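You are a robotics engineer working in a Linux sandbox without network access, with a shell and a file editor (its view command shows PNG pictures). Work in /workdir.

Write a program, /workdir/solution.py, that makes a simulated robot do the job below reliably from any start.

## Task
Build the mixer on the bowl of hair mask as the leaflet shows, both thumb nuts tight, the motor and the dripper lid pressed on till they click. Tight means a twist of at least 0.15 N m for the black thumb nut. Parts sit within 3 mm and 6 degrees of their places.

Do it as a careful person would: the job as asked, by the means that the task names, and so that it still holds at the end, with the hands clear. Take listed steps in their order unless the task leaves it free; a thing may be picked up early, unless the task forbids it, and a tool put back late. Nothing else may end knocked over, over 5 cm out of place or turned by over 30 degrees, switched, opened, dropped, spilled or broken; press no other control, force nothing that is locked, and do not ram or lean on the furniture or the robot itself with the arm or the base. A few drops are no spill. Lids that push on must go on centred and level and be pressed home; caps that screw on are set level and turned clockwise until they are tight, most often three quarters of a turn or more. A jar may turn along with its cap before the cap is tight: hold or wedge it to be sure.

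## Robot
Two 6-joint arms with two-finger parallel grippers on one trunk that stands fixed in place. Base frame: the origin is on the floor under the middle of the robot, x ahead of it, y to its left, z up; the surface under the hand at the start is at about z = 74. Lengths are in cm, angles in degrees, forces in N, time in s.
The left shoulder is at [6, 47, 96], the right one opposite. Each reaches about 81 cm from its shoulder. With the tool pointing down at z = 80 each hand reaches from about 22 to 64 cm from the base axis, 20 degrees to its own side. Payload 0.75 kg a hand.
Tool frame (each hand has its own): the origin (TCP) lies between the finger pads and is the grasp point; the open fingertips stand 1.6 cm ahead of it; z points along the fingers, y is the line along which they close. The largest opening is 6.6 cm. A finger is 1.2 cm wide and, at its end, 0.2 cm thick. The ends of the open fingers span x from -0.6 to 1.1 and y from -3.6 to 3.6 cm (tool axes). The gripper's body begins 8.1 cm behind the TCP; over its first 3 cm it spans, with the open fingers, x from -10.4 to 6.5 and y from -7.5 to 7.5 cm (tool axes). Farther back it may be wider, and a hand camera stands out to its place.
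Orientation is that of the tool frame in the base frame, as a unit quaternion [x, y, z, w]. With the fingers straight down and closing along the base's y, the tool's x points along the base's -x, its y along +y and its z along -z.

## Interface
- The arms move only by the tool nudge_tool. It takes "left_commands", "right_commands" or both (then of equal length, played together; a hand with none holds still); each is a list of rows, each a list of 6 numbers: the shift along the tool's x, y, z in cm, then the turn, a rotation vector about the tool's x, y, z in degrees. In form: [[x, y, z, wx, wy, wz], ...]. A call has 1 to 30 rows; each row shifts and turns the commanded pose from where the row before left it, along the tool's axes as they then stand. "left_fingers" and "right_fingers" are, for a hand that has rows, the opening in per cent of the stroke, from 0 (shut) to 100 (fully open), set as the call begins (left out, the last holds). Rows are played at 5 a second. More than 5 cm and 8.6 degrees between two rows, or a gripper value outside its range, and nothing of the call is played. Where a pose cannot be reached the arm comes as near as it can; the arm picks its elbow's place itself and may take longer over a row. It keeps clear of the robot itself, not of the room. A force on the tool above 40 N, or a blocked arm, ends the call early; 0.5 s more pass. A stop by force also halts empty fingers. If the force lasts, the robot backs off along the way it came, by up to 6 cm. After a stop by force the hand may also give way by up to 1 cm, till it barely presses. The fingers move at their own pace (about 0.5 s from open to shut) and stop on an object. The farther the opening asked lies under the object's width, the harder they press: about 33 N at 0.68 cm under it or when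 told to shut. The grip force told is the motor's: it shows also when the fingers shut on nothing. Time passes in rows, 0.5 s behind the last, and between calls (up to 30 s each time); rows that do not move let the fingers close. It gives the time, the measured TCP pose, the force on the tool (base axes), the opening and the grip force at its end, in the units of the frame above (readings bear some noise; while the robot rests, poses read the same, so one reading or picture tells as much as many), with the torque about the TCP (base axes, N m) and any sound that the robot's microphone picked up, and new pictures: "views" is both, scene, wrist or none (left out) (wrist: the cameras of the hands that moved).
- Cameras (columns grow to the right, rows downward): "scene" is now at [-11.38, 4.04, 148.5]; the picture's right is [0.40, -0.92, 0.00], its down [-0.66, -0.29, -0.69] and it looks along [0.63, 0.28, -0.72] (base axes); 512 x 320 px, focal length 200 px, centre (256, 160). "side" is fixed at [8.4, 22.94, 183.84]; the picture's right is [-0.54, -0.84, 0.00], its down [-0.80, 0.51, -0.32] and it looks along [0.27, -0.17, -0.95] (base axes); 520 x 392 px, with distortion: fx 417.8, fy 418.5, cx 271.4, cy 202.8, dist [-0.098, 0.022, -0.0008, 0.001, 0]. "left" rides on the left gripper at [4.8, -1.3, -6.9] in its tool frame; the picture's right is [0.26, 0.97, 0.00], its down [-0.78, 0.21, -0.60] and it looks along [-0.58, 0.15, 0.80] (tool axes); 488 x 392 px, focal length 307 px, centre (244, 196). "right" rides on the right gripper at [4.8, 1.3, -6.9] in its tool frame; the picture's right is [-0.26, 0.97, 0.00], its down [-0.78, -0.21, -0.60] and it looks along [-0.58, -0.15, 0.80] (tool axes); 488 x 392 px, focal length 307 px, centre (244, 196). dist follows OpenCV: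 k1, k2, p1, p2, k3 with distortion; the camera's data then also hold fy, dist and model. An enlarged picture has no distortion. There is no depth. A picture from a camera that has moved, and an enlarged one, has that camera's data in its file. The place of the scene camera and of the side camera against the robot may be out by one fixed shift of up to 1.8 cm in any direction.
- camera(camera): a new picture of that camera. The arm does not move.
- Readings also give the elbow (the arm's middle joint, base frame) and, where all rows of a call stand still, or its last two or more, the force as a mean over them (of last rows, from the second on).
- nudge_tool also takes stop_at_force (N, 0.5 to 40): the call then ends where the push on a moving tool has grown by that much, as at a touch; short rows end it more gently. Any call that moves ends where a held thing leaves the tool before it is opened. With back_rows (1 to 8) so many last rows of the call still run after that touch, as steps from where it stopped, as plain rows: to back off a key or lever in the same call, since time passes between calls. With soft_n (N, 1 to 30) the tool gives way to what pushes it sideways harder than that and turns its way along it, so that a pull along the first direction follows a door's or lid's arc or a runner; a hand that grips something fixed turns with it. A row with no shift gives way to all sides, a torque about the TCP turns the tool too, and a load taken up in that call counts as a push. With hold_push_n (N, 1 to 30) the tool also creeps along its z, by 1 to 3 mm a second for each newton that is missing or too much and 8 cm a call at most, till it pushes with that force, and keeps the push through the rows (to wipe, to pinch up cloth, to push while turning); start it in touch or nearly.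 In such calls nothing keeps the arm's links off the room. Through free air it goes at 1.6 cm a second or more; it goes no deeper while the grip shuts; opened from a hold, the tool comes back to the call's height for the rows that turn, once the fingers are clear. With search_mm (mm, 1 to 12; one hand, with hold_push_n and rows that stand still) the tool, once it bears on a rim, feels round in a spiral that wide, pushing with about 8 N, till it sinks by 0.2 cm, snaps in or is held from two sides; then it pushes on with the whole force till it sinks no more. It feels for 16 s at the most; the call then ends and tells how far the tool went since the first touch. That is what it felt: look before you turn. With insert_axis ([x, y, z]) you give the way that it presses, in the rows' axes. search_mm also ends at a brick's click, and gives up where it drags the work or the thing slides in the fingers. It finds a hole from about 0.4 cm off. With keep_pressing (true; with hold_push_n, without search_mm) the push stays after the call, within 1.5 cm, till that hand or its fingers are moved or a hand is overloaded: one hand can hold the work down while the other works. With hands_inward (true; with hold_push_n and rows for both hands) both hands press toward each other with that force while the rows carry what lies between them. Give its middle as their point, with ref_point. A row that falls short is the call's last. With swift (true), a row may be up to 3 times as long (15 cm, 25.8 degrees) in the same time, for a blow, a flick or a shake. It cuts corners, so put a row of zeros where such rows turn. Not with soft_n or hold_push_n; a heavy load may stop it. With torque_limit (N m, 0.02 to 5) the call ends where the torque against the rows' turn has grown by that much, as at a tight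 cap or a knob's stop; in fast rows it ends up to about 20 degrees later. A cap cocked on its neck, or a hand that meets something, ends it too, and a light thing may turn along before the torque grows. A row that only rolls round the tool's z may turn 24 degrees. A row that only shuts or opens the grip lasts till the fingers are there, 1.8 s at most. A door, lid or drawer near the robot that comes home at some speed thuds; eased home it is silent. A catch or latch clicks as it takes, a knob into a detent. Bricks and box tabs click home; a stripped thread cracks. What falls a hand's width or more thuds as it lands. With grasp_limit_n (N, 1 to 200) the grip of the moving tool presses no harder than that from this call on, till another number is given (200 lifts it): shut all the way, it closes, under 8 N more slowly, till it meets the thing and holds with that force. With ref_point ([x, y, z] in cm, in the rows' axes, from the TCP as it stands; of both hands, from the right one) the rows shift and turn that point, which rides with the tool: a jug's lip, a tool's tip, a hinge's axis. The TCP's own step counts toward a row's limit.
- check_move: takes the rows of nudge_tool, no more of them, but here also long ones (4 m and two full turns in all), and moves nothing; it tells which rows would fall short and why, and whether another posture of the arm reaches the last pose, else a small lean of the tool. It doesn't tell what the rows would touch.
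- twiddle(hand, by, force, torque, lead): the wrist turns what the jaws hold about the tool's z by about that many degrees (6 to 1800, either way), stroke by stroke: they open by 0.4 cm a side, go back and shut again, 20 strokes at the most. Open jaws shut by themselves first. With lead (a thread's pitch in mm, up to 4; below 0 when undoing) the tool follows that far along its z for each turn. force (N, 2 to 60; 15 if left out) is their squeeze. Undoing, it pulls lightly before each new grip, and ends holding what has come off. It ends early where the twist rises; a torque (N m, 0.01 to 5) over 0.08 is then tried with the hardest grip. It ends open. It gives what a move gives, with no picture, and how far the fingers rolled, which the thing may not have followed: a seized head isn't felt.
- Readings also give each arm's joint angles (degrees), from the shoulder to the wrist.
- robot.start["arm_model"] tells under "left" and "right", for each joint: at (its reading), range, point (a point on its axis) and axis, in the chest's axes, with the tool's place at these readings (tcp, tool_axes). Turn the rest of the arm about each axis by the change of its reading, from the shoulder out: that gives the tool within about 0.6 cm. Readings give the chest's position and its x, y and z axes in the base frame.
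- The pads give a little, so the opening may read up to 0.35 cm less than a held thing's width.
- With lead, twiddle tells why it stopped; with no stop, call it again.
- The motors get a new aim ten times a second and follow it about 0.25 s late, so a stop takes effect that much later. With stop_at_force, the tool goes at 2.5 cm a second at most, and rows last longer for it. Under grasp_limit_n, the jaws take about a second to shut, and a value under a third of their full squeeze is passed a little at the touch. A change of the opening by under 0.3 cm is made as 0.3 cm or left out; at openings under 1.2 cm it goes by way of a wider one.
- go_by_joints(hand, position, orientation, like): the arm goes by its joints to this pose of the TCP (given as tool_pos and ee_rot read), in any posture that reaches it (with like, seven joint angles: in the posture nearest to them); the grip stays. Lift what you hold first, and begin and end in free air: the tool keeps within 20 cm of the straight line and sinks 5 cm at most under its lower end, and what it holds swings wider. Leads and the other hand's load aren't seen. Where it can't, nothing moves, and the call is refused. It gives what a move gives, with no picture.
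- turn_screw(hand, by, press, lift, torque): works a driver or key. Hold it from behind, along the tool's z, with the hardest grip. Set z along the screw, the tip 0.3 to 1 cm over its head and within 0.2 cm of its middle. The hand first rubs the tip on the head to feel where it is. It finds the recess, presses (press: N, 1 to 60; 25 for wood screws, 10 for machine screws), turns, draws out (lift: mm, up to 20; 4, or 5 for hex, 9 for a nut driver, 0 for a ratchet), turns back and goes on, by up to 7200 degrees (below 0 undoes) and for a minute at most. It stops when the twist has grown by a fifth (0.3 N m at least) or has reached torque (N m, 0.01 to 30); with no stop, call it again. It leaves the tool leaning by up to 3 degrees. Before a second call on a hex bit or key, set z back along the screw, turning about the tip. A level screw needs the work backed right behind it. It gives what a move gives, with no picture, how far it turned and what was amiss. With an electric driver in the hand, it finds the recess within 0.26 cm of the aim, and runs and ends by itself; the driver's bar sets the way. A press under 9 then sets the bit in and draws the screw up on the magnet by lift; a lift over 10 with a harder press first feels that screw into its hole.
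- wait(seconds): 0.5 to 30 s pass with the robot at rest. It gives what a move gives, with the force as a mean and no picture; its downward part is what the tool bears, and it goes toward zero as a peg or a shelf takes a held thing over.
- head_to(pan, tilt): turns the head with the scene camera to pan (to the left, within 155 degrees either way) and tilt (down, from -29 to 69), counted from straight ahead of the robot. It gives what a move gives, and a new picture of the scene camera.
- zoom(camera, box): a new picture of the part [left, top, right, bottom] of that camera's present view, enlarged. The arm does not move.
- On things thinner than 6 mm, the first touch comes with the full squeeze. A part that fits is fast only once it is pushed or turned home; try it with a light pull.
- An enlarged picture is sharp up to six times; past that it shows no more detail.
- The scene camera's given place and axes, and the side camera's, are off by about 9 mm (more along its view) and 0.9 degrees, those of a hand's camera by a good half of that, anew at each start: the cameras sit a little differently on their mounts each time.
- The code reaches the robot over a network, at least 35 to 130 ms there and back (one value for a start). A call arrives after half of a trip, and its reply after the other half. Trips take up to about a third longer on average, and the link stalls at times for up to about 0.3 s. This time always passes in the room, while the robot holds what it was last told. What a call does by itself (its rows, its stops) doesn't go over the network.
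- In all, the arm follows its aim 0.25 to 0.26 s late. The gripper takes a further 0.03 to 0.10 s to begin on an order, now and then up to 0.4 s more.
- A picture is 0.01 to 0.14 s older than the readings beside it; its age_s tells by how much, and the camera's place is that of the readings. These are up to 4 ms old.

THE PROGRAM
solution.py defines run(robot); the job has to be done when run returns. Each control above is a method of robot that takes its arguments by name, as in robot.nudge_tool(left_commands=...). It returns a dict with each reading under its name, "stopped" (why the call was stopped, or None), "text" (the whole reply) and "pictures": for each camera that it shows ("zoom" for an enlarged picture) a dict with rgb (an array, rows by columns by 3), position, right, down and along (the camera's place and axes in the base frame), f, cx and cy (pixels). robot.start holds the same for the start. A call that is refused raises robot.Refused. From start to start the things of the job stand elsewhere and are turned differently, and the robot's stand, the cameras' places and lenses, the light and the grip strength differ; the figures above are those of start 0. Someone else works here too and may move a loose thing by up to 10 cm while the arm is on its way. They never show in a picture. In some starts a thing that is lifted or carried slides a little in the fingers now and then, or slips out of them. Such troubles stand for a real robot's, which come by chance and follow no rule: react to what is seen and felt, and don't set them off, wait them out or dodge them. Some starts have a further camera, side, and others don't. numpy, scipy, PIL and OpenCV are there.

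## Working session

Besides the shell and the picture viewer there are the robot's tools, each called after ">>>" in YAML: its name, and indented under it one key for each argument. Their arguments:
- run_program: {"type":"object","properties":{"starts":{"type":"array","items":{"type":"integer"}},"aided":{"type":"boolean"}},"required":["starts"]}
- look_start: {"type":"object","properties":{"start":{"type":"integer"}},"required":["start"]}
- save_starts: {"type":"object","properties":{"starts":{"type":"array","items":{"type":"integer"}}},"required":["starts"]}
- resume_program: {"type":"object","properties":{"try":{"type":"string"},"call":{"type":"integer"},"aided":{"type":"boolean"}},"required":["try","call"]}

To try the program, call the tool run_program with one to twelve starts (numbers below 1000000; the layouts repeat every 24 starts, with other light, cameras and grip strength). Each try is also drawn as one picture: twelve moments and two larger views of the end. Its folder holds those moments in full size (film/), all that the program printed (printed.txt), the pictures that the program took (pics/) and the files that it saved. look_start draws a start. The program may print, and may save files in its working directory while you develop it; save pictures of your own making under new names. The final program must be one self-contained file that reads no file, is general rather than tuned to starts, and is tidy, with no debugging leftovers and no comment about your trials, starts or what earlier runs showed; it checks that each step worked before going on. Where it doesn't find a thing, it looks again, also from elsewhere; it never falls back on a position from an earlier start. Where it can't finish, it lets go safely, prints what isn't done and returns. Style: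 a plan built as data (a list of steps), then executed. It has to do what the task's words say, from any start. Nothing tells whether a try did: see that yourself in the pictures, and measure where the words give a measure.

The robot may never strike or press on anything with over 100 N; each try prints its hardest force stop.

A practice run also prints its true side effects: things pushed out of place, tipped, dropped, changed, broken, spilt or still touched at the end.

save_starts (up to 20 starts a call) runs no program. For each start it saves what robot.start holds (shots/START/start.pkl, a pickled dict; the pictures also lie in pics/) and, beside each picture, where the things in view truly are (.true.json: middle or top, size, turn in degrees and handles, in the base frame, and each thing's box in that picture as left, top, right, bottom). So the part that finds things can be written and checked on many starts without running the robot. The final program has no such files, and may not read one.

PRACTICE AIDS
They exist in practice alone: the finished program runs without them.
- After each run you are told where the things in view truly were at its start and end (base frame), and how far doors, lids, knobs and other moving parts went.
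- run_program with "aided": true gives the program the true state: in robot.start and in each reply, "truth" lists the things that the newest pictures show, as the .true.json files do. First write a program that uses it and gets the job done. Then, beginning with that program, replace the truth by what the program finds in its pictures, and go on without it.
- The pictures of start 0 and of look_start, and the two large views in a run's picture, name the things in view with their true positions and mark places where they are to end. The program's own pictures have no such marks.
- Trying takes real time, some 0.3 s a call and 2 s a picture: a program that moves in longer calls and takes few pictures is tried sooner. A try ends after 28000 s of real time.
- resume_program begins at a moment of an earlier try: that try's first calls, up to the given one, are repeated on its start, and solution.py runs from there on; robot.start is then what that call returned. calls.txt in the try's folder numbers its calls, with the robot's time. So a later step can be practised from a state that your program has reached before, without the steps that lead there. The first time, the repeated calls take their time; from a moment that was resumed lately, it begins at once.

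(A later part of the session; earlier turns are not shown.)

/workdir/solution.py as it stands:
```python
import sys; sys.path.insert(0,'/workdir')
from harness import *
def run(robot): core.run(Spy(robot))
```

```bash
cd /workdir; grep -n "\.find(" src/*.py; grep -n "#" core.py | cut -c1-170; grep -n "print(" core.py; grep -n "open(\|import " core.py
```

```text
src/h_table.py:182:        found = self.find(arm.camera, view, thing, *cover)
src/h_takestock.py:213:        if bench.find(arm.camera, view, bowl):
34:TROUBLES = (Mishap, ValueError, LookupError)   # a picture that shows nothing useful can also upset the arithmetic
37:# ---------------------------------------------------------------- frames (cm, degrees)
42:ALOFT = 81.0   # a loose part that lies higher than this lies on the mixer
136:# ---------------------------------------------------------------- solids
357:# ---------------------------------------------------------------- the parts and the hand
366:    bands: tuple = ()        # (radius, low, high) of the round stretches that the fingers may take, the best first
367:    handle: tuple = (0, 0)   # where the axis of those stretches lies
368:    period: float = 0.0      # the turn after which it looks the same; 0 for a plain turned part
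369:    keyed: bool = False      # it has to be fitted at a given turn
370:    stands: bool = True      # it may be set down upright on the way
371:    heft: float = 0.0        # how much it matters to hold it near its middle
372:    finest: float = 70.0     # pixels to the centimetre, beyond which its facets show
373:    rests: tuple = (0,)      # the tilts at which it may lie
374:    face: tuple = ()         # the gap of the fingertips and the height at which they press it home
375:    lift: float = 3.0        # how far it has to go straight up when it is taken
376:    slender: bool = False    # it needs a long bite, and its tip in sight while it is fitted
476:STEADY = (*BOARDS, LEAFLET, BOWL)   # these stand flat on the table
482:FINGER = ((TIP, -0.155, 0.837, 0.0, 0.156), (-3.0, -1.83, 1.75, 0.47, 2.21),   # sections: z, then from and to in x and in y
531:# ---------------------------------------------------------------- pictures and edge fitting
533:# the ranges of red against green, blue against green and brightness, as logarithms and against the white table
719:    worst: float = 0.0   # the score of the edges of the direction that fits least
749:# ---------------------------------------------------------------- what is known, and how well
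907:# ---------------------------------------------------------------- an arm
911:FRICTION = np.array([0.135, 0.2, 0.15, 0.15, 0.16, 0.135])   # degrees by which each joint trails its aim
912:BINDING = np.array([0, 0.53, 0.53, 0, 0, 0])                 # and so much more for each degree that it sags
913:SAG = np.array([[0, 0.0097, 0, 0, 0, 0],                     # degrees to the centimetre of lever: of the elbow,
914:                [0, 0.0097, 0.0075, 0, 0, 0],                # the wrist
915:                [0, 0.0097, 0.0075, 0.044, 0.02, 0]])        # and the hand
916:STIFFNESS = np.array([43.0, 265.0, 227.0, 10.4, 37.0, 10.4])   # N m to the radian
919:REACH = 58.0   # from the shoulder to the wrist, with the elbow not quite straight
984:    # where it is
1039:    # how it moves
1180:# ---------------------------------------------------------------- ways to hold a part
1183:LEEWAY = 0.5   # between each open finger and the part
1184:AJAR = 0.7     # how far the fingers open where two hands meet
1315:# ---------------------------------------------------------------- making out parts in a picture
1373:    if kind is BEATER:   # any straight edge is much like its shaft
1422:# ---------------------------------------------------------------- the bench: what stands where, and looking at it
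1427:SAFE_Z = 87.0   # above all loose parts, wherever they may have got to
1461:    # looking
1581:            least = 0.15 if level == 0 and parts[-1].kind is LID else 0.21 + 0.055 * level   # the lid's edges are faint
1602:        cover = [other for other in kin if other.kind is COVER and other.parent is thing]   # it hides most of the lid
1607:    # moving about
1697:# ---------------------------------------------------------------- finding the things
1703:DECKS = {"lid": shift(), "cover": shift(0, 1.7, 3.26)}   # the middles of the mixer's tops
1957:# ---------------------------------------------------------------- ways to bring a part to its seat
1959:BACK = 3.5          # how far the open hand stands back from a part before and after it holds it
2159:# ---------------------------------------------------------------- taking, passing and setting down
2362:# ---------------------------------------------------------------- fitting a part
2366:PLAINLY = 0.3       # the score of a match that leaves no doubt
2367:THREAD = 0.72       # how far above its seat a nut takes the thread
2371:SWING = 156.0       # how far the hand rolls to either side in a stroke
2372:SNUG = 0.12         # readings of the twist (N m), which hold some friction too
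2375:PLAY = 11.0         # how far the lid turns either way on the bowl; from farther, the beaters make it spring back
2587:            arm.roll(-SWING - 10 - arm.rolled)   # it may have caught the thread all the same
2673:# ---------------------------------------------------------------- the job
2825:    base: str = "bowl"    # the fitted part that carries the new one, or that the step works on
2827:    seats: tuple = ()     # the new part's frame in its base's; either one where there are two
2828:    entry: float = 0.0    # how far above its seat it first may touch
2830:    proud: float = 0.0    # how far above its seat it may stay for now
2831:    slant: float = 110    # the greatest angle between the hand and the part's axis
2832:    guide: str = ""       # the shaft that it slides down on
2833:    slides: float = 0.0   # from how far above its seat it slides home by itself
2835:    vital: bool = True    # the work can't go on without it
2947:            print(f"{step.name}: {mishap}")
2969:    print("Not done: " + ", ".join(undone) if undone else "The mixer is built.")
8:from collections import Counter
9:from contextlib import contextmanager, suppress
10:from dataclasses import dataclass, field
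11:from functools import cache
12:from itertools import product
14:import cv2
15:import numpy as np
16:from scipy.spatial import ConvexHull, cKDTree
17:from scipy.spatial.transform import Rotation
```

```bash
cd /workdir; cp core.py solution.py; rm -rf src_064; cp -r src src_064; python3 -c "
import importlib.util,sys
s=importlib.util.spec_from_file_location('sol','solution.py'); m=importlib.util.module_from_spec(s); s.loader.exec_module(m); print(len(m.PLAN))"; df -h . | tail -1
```

```text
27
/dev/vda        252G  4.9G   77G   6% /
```

>>> run_program:
  starts: [44,45,46,47,200,201,202,203,204,205,206,207]

```text
start 44: the program ran to its end; ended at 1830 s after 962 calls; force stops 0; side effects: none; picture: runs/064_start44/film.png
truly, at the start (base frame, cm): mixer bowl middle [44.7, 26.7, 78.4], turned 21.0 degrees; wire beater middle [29.0, 54.0, 80.0], turned 156.0 degrees; grey bush middle [37.9, 58.1, 75.5], turned 33.0 degrees; orange gear middle [31.3, -4.2, 75.6], turned 91.0 degrees; wire beater middle [35.8, 46.7, 80.0], turned -124.0 degrees; grey bush middle [38.7, 52.9, 75.5], turned 101.0 degrees; orange gear middle [35.7, -18.8, 75.6], turned -68.0 degrees; bowl lid middle [51.7, 50.6, 77.5], turned 64.0 degrees; blue gear middle [45.6, 5.4, 76.1], turned 163.0 degrees; gear cover middle [33.5, 6.0, 77.0], turned -1.0 degrees; oil dripper middle [56.4, -3.0, 77.9], turned 164.0 degrees; red drip pin middle [56.2, -12.4, 78.7], turned -88.0 degrees; black thumb nut middle [41.0, -3.2, 75.8], turned 50.0 degrees; black thumb nut middle [44.8, -24.5, 75.0], turned -177.0 degrees; cordless motor middle [56.2, -20.3, 77.0], turned -75.0 degrees; dripper lid middle [49.8, -9.6, 75.5], turned 96.0 degrees
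truly, at the end (base frame, cm): mixer bowl middle [44.6, 26.7, 78.4], turned 19.0 degrees; wire beater middle [42.5, 26.0, 80.5], turned 72.0 degrees; grey bush middle [42.5, 26.0, 83.5], turned -53.0 degrees; orange gear middle [42.4, 26.0, 85.0], turned 0.0 degrees; wire beater middle [46.6, 27.4, 80.5], turned -153.0 degrees; grey bush middle [46.6, 27.5, 83.5], turned 92.0 degrees; orange gear middle [46.6, 27.4, 85.0], turned 92.0 degrees; bowl lid middle [44.5, 26.8, 84.7], turned 19.0 degrees; blue gear middle [44.4, 30.7, 85.5], turned -169.0 degrees; gear cover middle [44.0, 28.4, 85.8], turned 19.0 degrees; oil dripper middle [46.3, 21.6, 85.2], turned -55.0 degrees; red drip pin middle [46.2, 21.6, 87.4], turned -38.0 degrees; black thumb nut middle [49.6, 29.0, 87.6], turned -117.0 degrees; black thumb nut middle [39.2, 25.3, 87.6], turned 20.0 degrees; cordless motor middle [44.5, 30.7, 91.5], turned 121.0 degrees; dripper lid middle [46.3, 21.6, 88.6], turned -128.0 degrees
orange gear 1: the orange gear is not where it was thought to be
The mixer is built.

start 45: the program ran to its end; ended at 1975 s after 966 calls; force stops 0; side effects: none; picture: runs/064_start45/film.png
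truly, at the start (base frame, cm): mixer bowl middle [47.4, 16.4, 78.4], turned -115.0 degrees; wire beater middle [28.3, 44.3, 79.2], turned -170.0 degrees; grey bush middle [33.4, 53.9, 75.5], turned 119.0 degrees; orange gear middle [59.1, -12.5, 75.6], turned -17.0 degrees; wire beater middle [31.2, 33.1, 80.0], turned -138.0 degrees; grey bush middle [40.8, 55.0, 75.5], turned 160.0 degrees; orange gear middle [30.6, -9.9, 75.6], turned -120.0 degrees; bowl lid middle [49.2, 38.1, 77.5], turned 8.0 degrees; blue gear middle [33.6, -22.6, 76.1], turned 132.0 degrees; gear cover middle [43.2, -6.0, 77.2], turned -90.0 degrees; oil dripper middle [58.4, -5.8, 77.9], turned 50.0 degrees; red drip pin middle [55.5, -17.5, 78.7], turned -90.0 degrees; black thumb nut middle [43.3, -16.6, 75.8], turned 175.0 degrees; black thumb nut middle [53.2, -25.9, 75.0], turned -118.0 degrees; cordless motor middle [46.9, -25.5, 76.9], turned -31.0 degrees; dripper lid middle [51.5, -8.5, 75.5], turned 81.0 degrees
truly, at the end (base frame, cm): mixer bowl middle [47.5, 16.5, 78.4], turned -115.0 degrees; wire beater middle [46.7, 14.5, 80.5], turned 117.0 degrees; grey bush middle [46.8, 14.5, 83.5], turned 90.0 degrees; orange gear middle [46.8, 14.5, 85.0], turned -41.0 degrees; wire beater middle [48.4, 18.5, 80.5], turned -107.0 degrees; grey bush middle [48.5, 18.6, 83.5], turned 67.0 degrees; orange gear middle [48.5, 18.5, 85.0], turned -123.0 degrees; bowl lid middle [47.7, 16.5, 84.7], turned 67.0 degrees; blue gear middle [44.7, 19.1, 85.5], turned 167.0 degrees; gear cover middle [46.1, 17.2, 85.8], turned 66.0 degrees; oil dripper middle [52.8, 14.3, 85.2], turned -96.0 degrees; red drip pin middle [52.8, 14.3, 87.4], turned -138.0 degrees; black thumb nut middle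 [49.5, 21.7, 87.6], turned 161.0 degrees; black thumb nut middle [45.1, 11.6, 87.6], turned 96.0 degrees; cordless motor middle [44.7, 19.1, 91.5], turned -113.0 degrees; dripper lid middle [52.8, 14.3, 88.6], turned 173.0 degrees
The mixer is built.

start 46: the program ran to its end; ended at 1725 s after 951 calls; force stops 0; side effects: none; picture: runs/064_start46/film.png
truly, at the start (base frame, cm): mixer bowl middle [49.6, 26.6, 78.4], turned -40.0 degrees; wire beater middle [45.6, 43.3, 79.2], turned -41.0 degrees; grey bush middle [39.5, 70.7, 75.5], turned -78.0 degrees; orange gear middle [41.4, -6.8, 75.6], turned 101.0 degrees; wire beater middle [28.9, 42.7, 79.2], turned -105.0 degrees; grey bush middle [37.7, 45.1, 74.8], turned -82.0 degrees; orange gear middle [30.0, -11.8, 75.6], turned -10.0 degrees; bowl lid middle [52.9, 63.1, 77.5], turned -159.0 degrees; blue gear middle [46.3, -15.6, 75.8], turned -67.0 degrees; gear cover middle [42.1, 4.4, 77.2], turned -92.0 degrees; oil dripper middle [57.6, 11.2, 77.9], turned 97.0 degrees; red drip pin middle [53.9, -7.5, 78.7], turned -92.0 degrees; black thumb nut middle [50.9, -12.2, 75.8], turned 168.0 degrees; black thumb nut middle [53.8, -1.5, 75.8], turned 106.0 degrees; cordless motor middle [59.9, -1.2, 76.8], turned -72.0 degrees; dripper lid middle [60.8, -15.8, 74.7], turned -69.0 degrees
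truly, at the end (base frame, cm): mixer bowl middle [49.7, 26.7, 78.4], turned -41.0 degrees; wire beater middle [51.3, 25.3, 80.5], turned -51.0 degrees; grey bush middle [51.3, 25.3, 83.5], turned -147.0 degrees; orange gear middle [47.9, 28.2, 85.0], turned 33.0 degrees; wire beater middle [48.0, 28.1, 80.5], turned -76.0 degrees; grey bush middle [47.9, 28.2, 83.5], turned -112.0 degrees; orange gear middle [51.3, 25.3, 85.0], turned 89.0 degrees; bowl lid middle [49.7, 26.8, 84.7], turned 140.0 degrees; blue gear middle [46.4, 24.7, 85.5], turned -53.0 degrees; gear cover middle [48.6, 25.5, 85.8], turned 140.0 degrees; oil dripper middle [53.2, 31.0, 85.2], turned 6.0 degrees; red drip pin middle [53.3, 31.0, 87.4], turned -150.0 degrees; black thumb nut middle [53.6, 23.0, 87.6], turned 18.0 degrees; black thumb nut middle [45.2, 30.0, 87.6], turned 92.0 degrees; cordless motor middle [46.4, 24.7, 91.5], turned 154.0 degrees; dripper lid middle [53.2, 31.0, 88.6], turned 59.0 degrees
dripper lid: the dripper lid is not where it was thought to be
The mixer is built.

start 47: the program ran to its end; ended at 1747 s after 949 calls; force stops 0; side effects: none; picture: runs/064_start47/film.png
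truly, at the start (base frame, cm): mixer bowl middle [38.5, 20.0, 78.4], turned -98.0 degrees; wire beater middle [36.0, 35.8, 80.0], turned -159.0 degrees; grey bush middle [48.9, 58.0, 75.5], turned 5.0 degrees; orange gear middle [28.2, 0.2, 75.6], turned 77.0 degrees; wire beater middle [41.9, 57.6, 80.0], turned 11.0 degrees; grey bush middle [55.9, 50.1, 75.5], turned -119.0 degrees; orange gear middle [30.4, -14.9, 75.6], turned 167.0 degrees; bowl lid middle [49.5, 38.7, 77.5], turned 179.0 degrees; blue gear middle [33.0, -24.0, 76.1], turned 1.0 degrees; gear cover middle [42.5, -1.3, 77.2], turned 13.0 degrees; oil dripper middle [56.0, 2.4, 77.9], turned 71.0 degrees; red drip pin middle [54.6, -16.2, 78.7], turned -88.0 degrees; black thumb nut middle [43.1, -20.3, 75.8], turned -50.0 degrees; black thumb nut middle [56.4, -11.1, 75.8], turned -52.0 degrees; cordless motor middle [52.4, -22.7, 77.0], turned -133.0 degrees; dripper lid middle [48.4, -11.9, 75.5], turned -100.0 degrees
truly, at the end (base frame, cm): mixer bowl middle [38.6, 20.2, 78.4], turned -97.0 degrees; wire beater middle [38.8, 22.4, 80.5], turned -179.0 degrees; grey bush middle [38.3, 18.2, 83.5], turned -61.0 degrees; orange gear middle [38.8, 22.5, 85.0], turned 95.0 degrees; wire beater middle [38.4, 18.1, 80.5], turned -45.0 degrees; grey bush middle [38.8, 22.5, 83.5], turned -169.0 degrees; orange gear middle [38.3, 18.2, 85.0], turned 155.0 degrees; bowl lid middle [38.5, 20.4, 84.7], turned 83.0 degrees; blue gear middle [35.0, 22.1, 85.5], turned -74.0 degrees; gear cover middle [36.9, 20.6, 85.8], turned 83.0 degrees; oil dripper middle [44.0, 19.7, 85.2], turned -51.0 degrees; red drip pin middle [44.0, 19.7, 87.4], turned -86.0 degrees; black thumb nut middle [37.4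, 15.0, 87.6], turned 45.0 degrees; black thumb nut middle [38.8, 25.9, 87.6], turned -28.0 degrees; cordless motor middle [35.0, 22.0, 91.5], turned 64.0 degrees; dripper lid middle [44.0, 19.7, 88.6], turned 19.0 degrees
drip pin: the fingers did not get the drip pin
The mixer is built.

start 200: the program ran to its end; ended at 2236 s after 1059 calls; force stops 0; side effects: none; picture: runs/064_start200/film.png
truly, at the start (base frame, cm): mixer bowl middle [56.7, 18.2, 78.4], turned 8.0 degrees; wire beater middle [33.0, 62.7, 79.2], turned 38.0 degrees; grey bush middle [43.7, 57.8, 75.5], turned -114.0 degrees; orange gear middle [38.4, 7.9, 75.4], turned 175.0 degrees; wire beater middle [60.8, 47.3, 80.0], turned 90.0 degrees; grey bush middle [39.0, 59.8, 75.5], turned 163.0 degrees; orange gear middle [35.8, -0.9, 75.6], turned -44.0 degrees; bowl lid middle [58.7, 65.4, 77.5], turned -118.0 degrees; blue gear middle [34.2, -15.5, 76.1], turned 156.0 degrees; gear cover middle [48.2, -1.0, 77.2], turned -90.0 degrees; oil dripper middle [58.2, -7.3, 77.9], turned -97.0 degrees; red drip pin middle [60.5, -12.5, 78.7], turned -90.0 degrees; black thumb nut middle [38.1, -25.2, 75.0], turned -170.0 degrees; black thumb nut middle [69.1, -10.3, 75.0], turned 104.0 degrees; cordless motor middle [47.5, -10.7, 77.0], turned 71.0 degrees; dripper lid middle [57.9, -18.3, 75.5], turned -53.0 degrees
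truly, at the end (base frame, cm): mixer bowl middle [50.9, 21.6, 78.4], turned 4.0 degrees; wire beater middle [48.7, 21.4, 80.5], turned -33.0 degrees; grey bush middle [48.8, 21.4, 83.5], turned -142.0 degrees; orange gear middle [48.8, 21.4, 85.0], turned -170.0 degrees; wire beater middle [53.1, 21.8, 80.5], turned 58.0 degrees; grey bush middle [53.1, 21.8, 83.5], turned 148.0 degrees; orange gear middle [53.1, 21.7, 85.0], turned -11.0 degrees; bowl lid middle [50.9, 21.5, 84.7], turned -176.0 degrees; blue gear middle [50.0, 17.7, 85.5], turned -155.0 degrees; gear cover middle [51.1, 19.8, 85.8], turned -176.0 degrees; oil dripper middle [50.6, 27.0, 85.2], turned -164.0 degrees; red drip pin middle [50.6, 27.0, 87.4], turned -175.0 degrees; black thumb nut middle [56.4, 21.5, 87.6], turned -131.0 degrees; black thumb nut middle [45.5, 20.7, 87.6], turned -49.0 degrees; cordless motor middle [50.0, 17.7, 91.5], turned -155.0 degrees; dripper lid middle [50.6, 27.0, 88.6], turned 15.0 degrees
thumb nut 2: the thumb nut is not where it was thought to be
The mixer is built.

start 201: the program ran to its end; ended at 2289 s after 1122 calls; force stops 0; side effects: none; picture: runs/064_start201/film.png
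truly, at the start (base frame, cm): mixer bowl middle [53.5, 12.5, 78.4], turned -173.0 degrees; wire beater middle [31.4, 38.9, 80.0], turned 172.0 degrees; grey bush middle [45.2, 58.7, 75.5], turned 143.0 degrees; orange gear middle [30.0, 1.7, 75.4], turned -164.0 degrees; wire beater middle [38.2, 54.4, 80.0], turned 143.0 degrees; grey bush middle [29.2, 46.9, 75.5], turned 131.0 degrees; orange gear middle [32.1, -4.7, 75.6], turned 10.0 degrees; bowl lid middle [52.3, 37.3, 77.5], turned 172.0 degrees; blue gear middle [32.8, -25.2, 76.1], turned -160.0 degrees; gear cover middle [41.9, -6.7, 77.2], turned -89.0 degrees; oil dripper middle [46.6, -17.9, 77.9], turned -2.0 degrees; red drip pin middle [54.5, -17.9, 78.7], turned -89.0 degrees; black thumb nut middle [63.6, -14.2, 75.0], turned 59.0 degrees; black thumb nut middle [57.0, -22.2, 75.8], turned -10.0 degrees; cordless motor middle [29.3, -19.1, 77.0], turned 63.0 degrees; dripper lid middle [48.2, -24.0, 75.5], turned -61.0 degrees
truly, at the end (base frame, cm): mixer bowl middle [47.5, 15.7, 78.4], turned -170.0 degrees; wire beater middle [49.6, 16.1, 80.5], turned 108.0 degrees; grey bush middle [49.5, 16.1, 83.5], turned -98.0 degrees; orange gear middle [45.3, 15.3, 85.0], turned 169.0 degrees; wire beater middle [45.3, 15.3, 80.5], turned 93.0 degrees; grey bush middle [45.3, 15.2, 83.5], turned 154.0 degrees; orange gear middle [49.5, 16.0, 85.0], turned -23.0 degrees; bowl lid middle [47.4, 15.6, 84.7], turned -170.0 degrees; blue gear middle [46.8, 11.7, 85.5], turned 131.0 degrees; gear cover middle [47.7, 13.9, 85.8], turned -170.0 degrees; oil dripper middle [46.5, 21.0, 85.2], turned 26.0 degrees; red drip pin middle [46.5, 21.0, 87.4], turned -115.0 degrees; black thumb nut middle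 [42.0, 14.3, 87.6], turned 178.0 degrees; black thumb nut middle [52.8, 16.1, 87.6], turned -112.0 degrees; cordless motor middle [46.8, 11.7, 91.5], turned -141.0 degrees; dripper lid middle [46.5, 21.0, 88.6], turned 2.0 degrees
beater 2: the beater does not go on
dripper: the dripper is not where it was thought to be
The mixer is built.

start 202: the program ran to its end; ended at 1728 s after 945 calls; force stops 0; side effects: none; picture: runs/064_start202/film.png
truly, at the start (base frame, cm): mixer bowl middle [48.9, 19.0, 78.4], turned -17.0 degrees; wire beater middle [35.9, 49.8, 80.0], turned -143.0 degrees; grey bush middle [36.0, 59.0, 75.5], turned -33.0 degrees; orange gear middle [36.0, 0.5, 75.6], turned 160.0 degrees; wire beater middle [52.1, 57.7, 80.0], turned -16.0 degrees; grey bush middle [42.9, 61.9, 74.8], turned 11.0 degrees; orange gear middle [34.1, -13.1, 75.6], turned 57.0 degrees; bowl lid middle [51.6, 40.7, 77.5], turned 75.0 degrees; blue gear middle [39.5, -23.7, 76.1], turned 140.0 degrees; gear cover middle [47.4, -5.6, 77.2], turned -90.0 degrees; oil dripper middle [63.0, -2.9, 77.9], turned -91.0 degrees; red drip pin middle [59.8, -17.1, 78.7], turned -90.0 degrees; black thumb nut middle [57.2, -13.4, 75.8], turned 124.0 degrees; black thumb nut middle [65.6, -23.6, 75.0], turned -27.0 degrees; cordless motor middle [51.1, -22.8, 77.0], turned 108.0 degrees; dripper lid middle [50.4, -16.0, 75.5], turned -76.0 degrees
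truly, at the end (base frame, cm): mixer bowl middle [48.9, 19.0, 78.4], turned -18.0 degrees; wire beater middle [51.0, 18.4, 80.5], turned 171.0 degrees; grey bush middle [51.0, 18.4, 83.5], turned -90.0 degrees; orange gear middle [51.0, 18.4, 85.0], turned 153.0 degrees; wire beater middle [46.8, 19.7, 80.5], turned -58.0 degrees; grey bush middle [46.8, 19.7, 83.5], turned -18.0 degrees; orange gear middle [46.8, 19.7, 85.0], turned 111.0 degrees; bowl lid middle [48.9, 19.1, 84.7], turned -18.0 degrees; blue gear middle [51.2, 22.2, 85.5], turned 115.0 degrees; gear cover middle [49.4, 20.7, 85.8], turned -18.0 degrees; oil dripper middle [47.2, 13.8, 85.2], turned -31.0 degrees; red drip pin middle [47.2, 13.7, 87.4], turned -136.0 degrees; black thumb nut middle [54.3, 17.7, 87.6], turned -24.0 degrees; black thumb nut middle [43.8, 21.1, 87.6], turned 161.0 degrees; cordless motor middle [51.2, 22.2, 91.5], turned 70.0 degrees; dripper lid middle [47.2, 13.8, 88.6], turned -5.0 degrees
The mixer is built.

start 203: the program ran to its end; ended at 1614 s after 882 calls; force stops 0; side effects: none; picture: runs/064_start203/film.png
truly, at the start (base frame, cm): mixer bowl middle [38.8, 7.2, 78.4], turned 87.0 degrees; wire beater middle [32.7, 33.3, 80.0], turned 138.0 degrees; grey bush middle [38.9, 51.8, 75.5], turned 23.0 degrees; orange gear middle [29.3, -10.8, 75.6], turned 150.0 degrees; wire beater middle [37.5, 45.1, 80.0], turned 47.0 degrees; grey bush middle [45.5, 48.3, 75.5], turned -126.0 degrees; orange gear middle [34.6, -20.0, 75.6], turned 169.0 degrees; bowl lid middle [52.7, 31.3, 77.5], turned 177.0 degrees; blue gear middle [30.0, -29.2, 76.1], turned 103.0 degrees; gear cover middle [43.2, -15.5, 77.2], turned -92.0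 degrees; oil dripper middle [51.8, -12.3, 77.9], turned -152.0 degrees; red drip pin middle [54.9, -27.5, 78.7], turned -92.0 degrees; black thumb nut middle [65.2, -8.9, 75.0], turned 63.0 degrees; black thumb nut middle [55.9, -39.5, 75.0], turned 106.0 degrees; cordless motor middle [48.8, -35.8, 76.8], turned -24.0 degrees; dripper lid middle [58.9, -22.8, 75.5], turned -165.0 degrees
truly, at the end (base frame, cm): mixer bowl middle [38.7, 7.1, 78.4], turned 87.0 degrees; wire beater middle [38.7, 5.0, 80.5], turned 120.0 degrees; grey bush middle [38.7, 5.0, 83.5], turned -57.0 degrees; orange gear middle [38.9, 9.4, 85.0], turned -168.0 degrees; wire beater middle [38.8, 9.4, 80.5], turned -13.0 degrees; grey bush middle [38.9, 9.4, 83.5], turned -168.0 degrees; orange gear middle [38.7, 5.0, 85.0], turned -102.0 degrees; bowl lid middle [38.8, 7.2, 84.7], turned 87.0 degrees; blue gear middle [35.2, 8.6, 85.5], turned 33.0 degrees; gear cover middle [37.1, 7.3, 85.8], turned 87.0 degrees; oil dripper middle [44.4, 7.0, 85.2], turned -41.0 degrees; red drip pin middle [44.4, 7.1, 87.4], turned 59.0 degrees; black thumb nut middle [38.7, 12.7, 87.6], turned 149.0 degrees; black thumb nut middle [38.2, 1.7, 87.6], turned -103.0 degrees; cordless motor middle [35.1, 8.6, 91.5], turned -64.0 degrees; dripper lid middle [44.4, 7.0, 88.6], turned -52.0 degrees
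The mixer is built.

start 204: the program ran to its end; ended at 1898 s after 1026 calls; force stops 0; side effects: none; picture: runs/064_start204/film.png
truly, at the start (base frame, cm): mixer bowl middle [52.4, 17.6, 78.4], turned 1.0 degrees; wire beater middle [40.3, 47.2, 80.0], turned -169.0 degrees; grey bush middle [38.2, 57.5, 75.0], turned 177.0 degrees; orange gear middle [53.2, -31.2, 75.4], turned 65.0 degrees; wire beater middle [40.2, 30.0, 80.0], turned 26.0 degrees; grey bush middle [51.8, 35.0, 75.5], turned 132.0 degrees; orange gear middle [35.0, -7.9, 75.6], turned -68.0 degrees; bowl lid middle [55.7, 50.1, 77.5], turned -51.0 degrees; blue gear middle [37.7, -27.7, 76.1], turned -120.0 degrees; gear cover middle [51.6, -1.8, 77.0], turned -48.0 degrees; oil dripper middle [69.4, -15.3, 75.7], turned 69.0 degrees; red drip pin middle [59.9, -23.0, 78.7], turned -92.0 degrees; black thumb nut middle [63.2, -7.6, 75.8], turned -58.0 degrees; black thumb nut middle [69.6, -29.0, 75.0], turned 103.0 degrees; cordless motor middle [37.5, -20.8, 77.0], turned 110.0 degrees; dripper lid middle [50.9, -23.5, 75.5], turned -125.0 degrees
truly, at the end (base frame, cm): mixer bowl middle [50.0, 19.5, 78.4], turned -1.0 degrees; wire beater middle [47.7, 19.5, 80.5], turned 144.0 degrees; grey bush middle [47.7, 19.5, 83.5], turned -143.0 degrees; wire beater middle [52.1, 19.6, 80.5], turned 9.0 degrees; grey bush middle [52.1, 19.6, 83.5], turned 73.0 degrees; orange gear middle [52.1, 19.6, 85.0], turned 10.0 degrees; bowl lid middle [49.8, 19.5, 84.7], turned 1.0 degrees; blue gear middle [51.0, 23.3, 85.5], turned -62.0 degrees; gear cover middle [49.8, 21.3, 85.8], turned 1.0 degrees; oil dripper middle [49.9, 14.0, 85.2], turned 31.0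 degrees; red drip pin middle [49.9, 14.0, 87.4], turned -68.0 degrees; black thumb nut middle [55.3, 20.1, 87.6], turned -136.0 degrees; black thumb nut middle [44.3, 19.8, 87.6], turned -33.0 degrees; cordless motor middle [51.0, 23.3, 91.5], turned -109.0 degrees; dripper lid middle [49.9, 14.0, 88.6], turned -81.0 degrees; parts board middle [49.5, 42.5, 75.4], turned -90.0 degrees
drip pin: the fingers did not get the drip pin
The mixer is built.

start 205: the program ran to its end; ended at 2119 s after 1049 calls; force stops 0; side effects: none; picture: runs/064_start205/film.png
truly, at the start (base frame, cm): mixer bowl middle [48.6, 20.8, 78.4], turned -28.0 degrees; wire beater middle [45.0, 35.6, 80.0], turned 89.0 degrees; grey bush middle [28.4, 59.0, 75.5], turned -106.0 degrees; orange gear middle [31.3, -2.2, 75.6], turned -42.0 degrees; wire beater middle [30.7, 39.2, 80.0], turned 11.0 degrees; grey bush middle [28.3, 45.4, 75.5], turned -158.0 degrees; orange gear middle [31.5, -11.2, 75.6], turned -133.0 degrees; bowl lid middle [47.9, 53.3, 77.5], turned 172.0 degrees; blue gear middle [49.6, -26.2, 75.8], turned 60.0 degrees; gear cover middle [45.0, -1.2, 77.2], turned -79.0 degrees; oil dripper middle [53.2, -27.8, 75.7], turned -11.0 degrees; red drip pin middle [55.5, -17.5, 78.7], turned -90.0 degrees; black thumb nut middle [58.0, 6.3, 75.0], turned 101.0 degrees; black thumb nut middle [34.8, -25.8, 75.0], turned -130.0 degrees; cordless motor middle [40.9, -17.7, 77.0], turned -121.0 degrees; dripper lid middle [56.6, -6.1, 75.5], turned 48.0 degrees
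truly, at the end (base frame, cm): mixer bowl middle [48.7, 20.8, 78.4], turned -29.0 degrees; wire beater middle [50.6, 19.7, 80.5], turned 70.0 degrees; grey bush middle [50.6, 19.7, 83.5], turned -65.0 degrees; orange gear middle [46.8, 21.8, 85.0], turned -65.0 degrees; wire beater middle [46.7, 21.8, 80.5], turned 6.0 degrees; grey bush middle [46.7, 21.7, 83.5], turned -100.0 degrees; orange gear middle [50.6, 19.7, 85.0], turned -81.0 degrees; bowl lid middle [48.6, 20.7, 84.7], turned 151.0 degrees; gear cover middle [47.8, 19.2, 85.8], turned 152.0 degrees; oil dripper middle [51.3, 25.5, 85.2], turned 127.0 degrees; red drip pin middle [51.3, 25.5, 87.4], turned -41.0 degrees; black thumb nut middle [43.6, 23.0, 87.6], turned 46.0 degrees; black thumb nut middle [53.3, 17.7, 87.6], turned 64.0 degrees; cordless motor middle [45.8, 18.0, 91.5], turned -121.0 degrees; dripper lid middle [51.3, 25.5, 88.6], turned 112.0 degrees; parts board middle [43.1, 47.7, 75.4], turned -91.0 degrees
blue gear: the blue gear is not where it was thought to be
The mixer is built.

start 206: the program ran to its end; ended at 1900 s after 1017 calls; force stops 0; side effects: none; picture: runs/064_start206/film.png
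truly, at the start (base frame, cm): mixer bowl middle [42.9, 15.8, 78.4], turned -176.0 degrees; wire beater middle [44.6, 42.2, 80.0], turned -157.0 degrees; grey bush middle [40.1, 48.3, 75.5], turned -179.0 degrees; orange gear middle [35.7, -22.6, 75.6], turned 59.0 degrees; wire beater middle [29.9, 42.3, 80.0], turned -96.0 degrees; grey bush middle [38.0, 61.3, 75.5], turned -149.0 degrees; orange gear middle [33.0, -10.0, 75.6], turned -90.0 degrees; bowl lid middle [51.5, 55.8, 77.5], turned -78.0 degrees; blue gear middle [28.3, -16.7, 75.9], turned 164.0 degrees; gear cover middle [44.6, -6.5, 77.2], turned -2.0 degrees; oil dripper middle [57.2, 6.5, 75.8], turned -144.0 degrees; red drip pin middle [55.5, -17.5, 78.7], turned -90.0 degrees; black thumb nut middle [45.5, -30.1, 75.0], turned -69.0 degrees; black thumb nut middle [48.2, -20.8, 75.8], turned 10.0 degrees; cordless motor middle [54.0, -24.7, 77.0], turned -156.0 degrees; dripper lid middle [59.6, -7.5, 75.5], turned 116.0 degrees
truly, at the end (base frame, cm): mixer bowl middle [43.0, 15.8, 78.4], turned -177.0 degrees; wire beater middle [45.2, 16.0, 80.5], turned 171.0 degrees; grey bush middle [40.9, 15.7, 83.5], turned 148.0 degrees; orange gear middle [45.3, 16.0, 85.0], turned 92.0 degrees; wire beater middle [40.9, 15.7, 80.5], turned -171.0 degrees; grey bush middle [45.3, 16.0, 83.5], turned 148.0 degrees; orange gear middle [40.9, 15.8, 85.0], turned -137.0 degrees; bowl lid middle [43.1, 15.8, 84.7], turned -176.0 degrees; blue gear middle [42.2, 12.1, 85.5], turned -9.0 degrees; gear cover middle [43.3, 14.2, 85.8], turned -176.0 degrees; oil dripper middle [42.8, 21.3, 85.2], turned 12.0 degrees; red drip pin middle [42.8, 21.3, 87.4], turned 93.0 degrees; black thumb nut middle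 [48.6, 15.8, 87.6], turned 112.0 degrees; black thumb nut middle [37.7, 15.1, 87.6], turned -162.0 degrees; cordless motor middle [42.3, 12.0, 91.5], turned -120.0 degrees; dripper lid middle [42.8, 21.3, 88.6], turned 69.0 degrees
cover: the cover is not where it was thought to be
The mixer is built.

start 207: the program ran to its end; ended at 1966 s after 1043 calls; force stops 0; side effects: none; picture: runs/064_start207/film.png
truly, at the start (base frame, cm): mixer bowl middle [52.9, 23.9, 78.4], turned 163.0 degrees; wire beater middle [34.4, 41.8, 80.0], turned -112.0 degrees; grey bush middle [41.5, 61.0, 75.5], turned 127.0 degrees; orange gear middle [35.8, 0.5, 75.6], turned 176.0 degrees; wire beater middle [35.6, 56.7, 80.0], turned -36.0 degrees; grey bush middle [49.6, 59.3, 75.5], turned 109.0 degrees; orange gear middle [41.7, -24.1, 75.6], turned 14.0 degrees; bowl lid middle [52.7, 46.9, 77.5], turned -85.0 degrees; blue gear middle [37.7, -5.4, 76.1], turned 42.0 degrees; gear cover middle [49.1, 0.6, 77.2], turned 100.0 degrees; oil dripper middle [58.6, -8.4, 77.9], turned 160.0 degrees; red drip pin middle [61.2, -17.5, 78.7], turned -90.0 degrees; black thumb nut middle [49.0, -15.8, 75.8], turned -90.0 degrees; black thumb nut middle [56.5, -15.0, 75.8], turned -84.0 degrees; cordless motor middle [58.0, -23.6, 77.0], turned 179.0 degrees; dripper lid middle [34.0, -23.1, 75.3], turned -140.0 degrees
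truly, at the end (base frame, cm): mixer bowl middle [51.1, 23.6, 78.4], turned 151.0 degrees; wire beater middle [53.1, 22.6, 80.5], turned 159.0 degrees; grey bush middle [53.1, 22.6, 83.5], turned 46.0 degrees; orange gear middle [49.2, 24.4, 85.0], turned 154.0 degrees; wire beater middle [49.2, 24.5, 80.5], turned -97.0 degrees; grey bush middle [49.2, 24.4, 83.5], turned 43.0 degrees; orange gear middle [53.1, 22.5, 85.0], turned -91.0 degrees; bowl lid middle [51.1, 23.5, 84.7], turned 154.0 degrees; blue gear middle [48.4, 20.6, 85.5], turned 80.0 degrees; gear cover middle [50.3, 21.9, 85.8], turned 154.0 degrees; oil dripper middle [53.5, 28.4, 85.2], turned 128.0 degrees; red drip pin middle [53.5, 28.3, 87.4], turned 147.0 degrees; black thumb nut middle [55.9, 20.7, 87.6], turned 41.0 degrees; black thumb nut middle [46.0, 25.5, 87.6], turned 150.0 degrees; cordless motor middle [48.4, 20.6, 91.5], turned -51.0 degrees; dripper lid middle [53.5, 28.4, 88.6], turned 148.0 degrees
thumb nut 1: the thumb nut has missed its place
dripper: the dripper lies otherwise than it seemed
The mixer is built.
```

View /workdir/runs/064_start205/film.png

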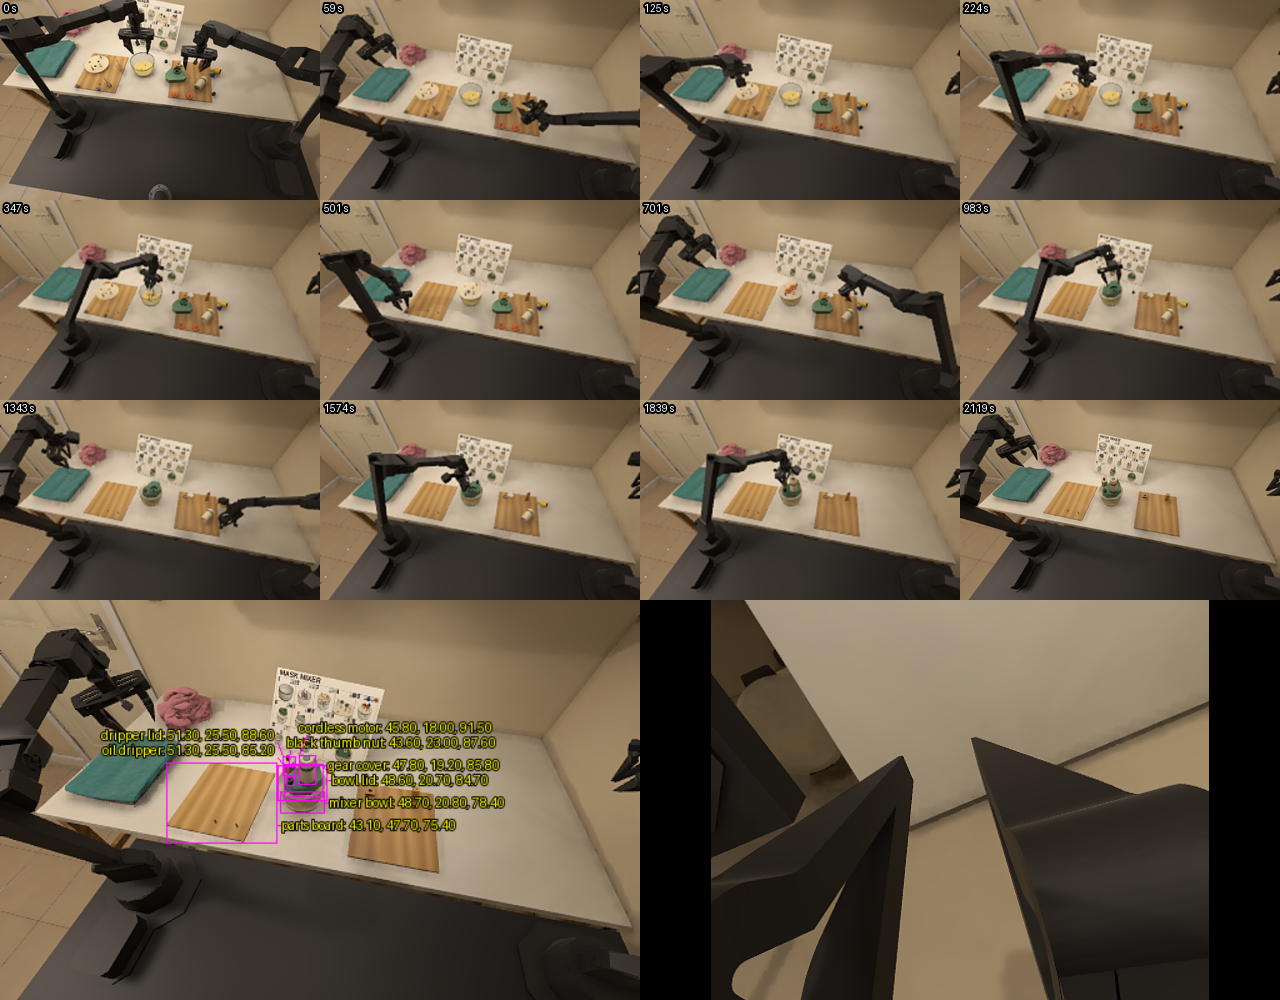

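View /workdir/runs/064_start204/film.png

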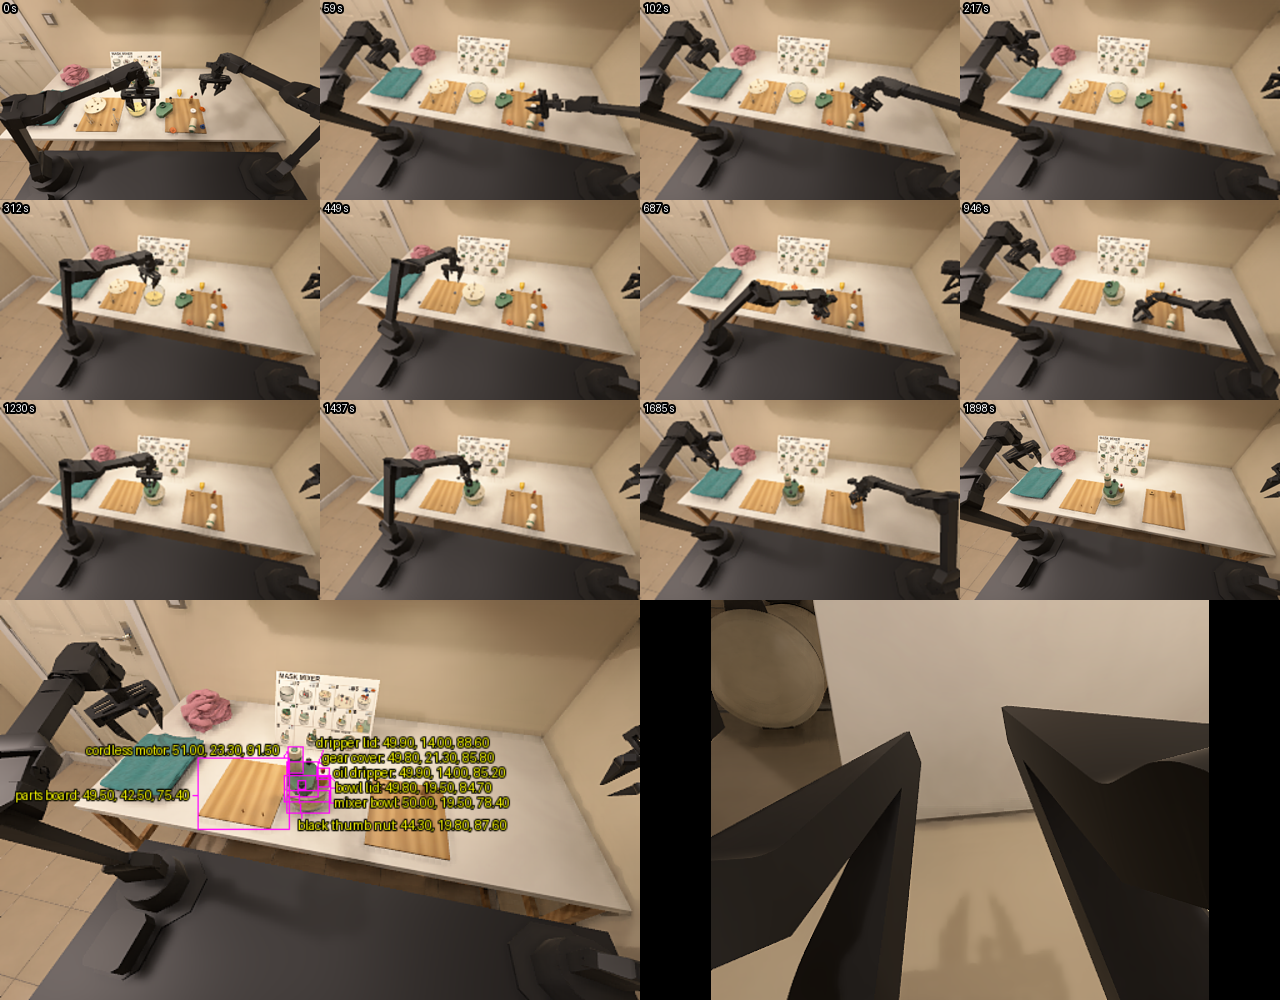

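```bash
cd /workdir; ls runs/064_start205 runs/064_start205/film; ls runs/064_start205/pics | wc -l; ls runs/064_start205/pics | head; head -20 runs/064_start205/calls.txt | cut -c1-200
```

```text
runs/064_start205:
calls.txt
film
film.png
pics
printed.txt
solution.py

runs/064_start205/film:
00_0s.png
01_59s.png
02_125s.png
03_224s.png
04_347s.png
05_501s.png
06_701s.png
07_983s.png
08_1343s.png
09_1574s.png
10_1839s.png
11_2119s.png
590
000_left.json
000_left.png
000_right.json
000_right.png
000_scene.json
000_scene.png
000_side.json
000_side.png
001_scene.json
001_scene.png
1 1.2 s head_to
2 2.1 s go_by_joints
3 5.7 s nudge_tool
4 6.6 s go_by_joints
5 10.4 s nudge_tool
6 10.6 s camera
7 10.7 s zoom
8 10.8 s zoom
9 10.9 s zoom
10 11.1 s zoom
11 11.2 s zoom
12 11.3 s zoom
13 11.5 s zoom
14 11.6 s zoom
15 11.7 s zoom
16 11.9 s zoom
17 12.0 s zoom
18 12.1 s zoom
19 46.4 s nudge_tool
20 46.5 s zoom
```

```bash
cd /workdir; cat > tools/gears.py <<'EOF'
"""For each try: the last picture that shows much blue and orange together above the table (gears on the lid)."""
import sys,glob,json,numpy as np,cv2
tiles=[]
for d in sys.argv[2:]:
    best=None
    for f in sorted(glob.glob(d+'/pics/*.png')):
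        if 'scene' in f or 'side' in f: continue
        im=cv2.imread(f); h=cv2.cvtColor(im,cv2.COLOR_BGR2HSV)
        blue=((h[...,0]>100)&(h[...,0]<125)&(h[...,1]>120)&(h[...,2]>50)).mean()
        orange=((h[...,0]>3)&(h[...,0]<15)&(h[...,1]>190)&(h[...,2]>110)).mean()
        if blue>0.006 and orange>0.02: best=f
    im=cv2.resize(cv2.imread(best),(400,320)) if best else np.zeros((320,400,3),np.uint8)
    cv2.putText(im,d.split('_')[-1]+' '+str(best).split('/')[-1],(5,18),0,0.55,(255,255,255),2)
    tiles.append(im)
while len(tiles)%4: tiles.append(np.zeros_like(tiles[0]))
cv2.imwrite(sys.argv[1],np.vstack([np.hstack(tiles[i:i+4]) for i in range(0,len(tiles),4)]))
EOF
python3 tools/gears.py v/gears064.png runs/064_start*
```

```text
(no output)
```

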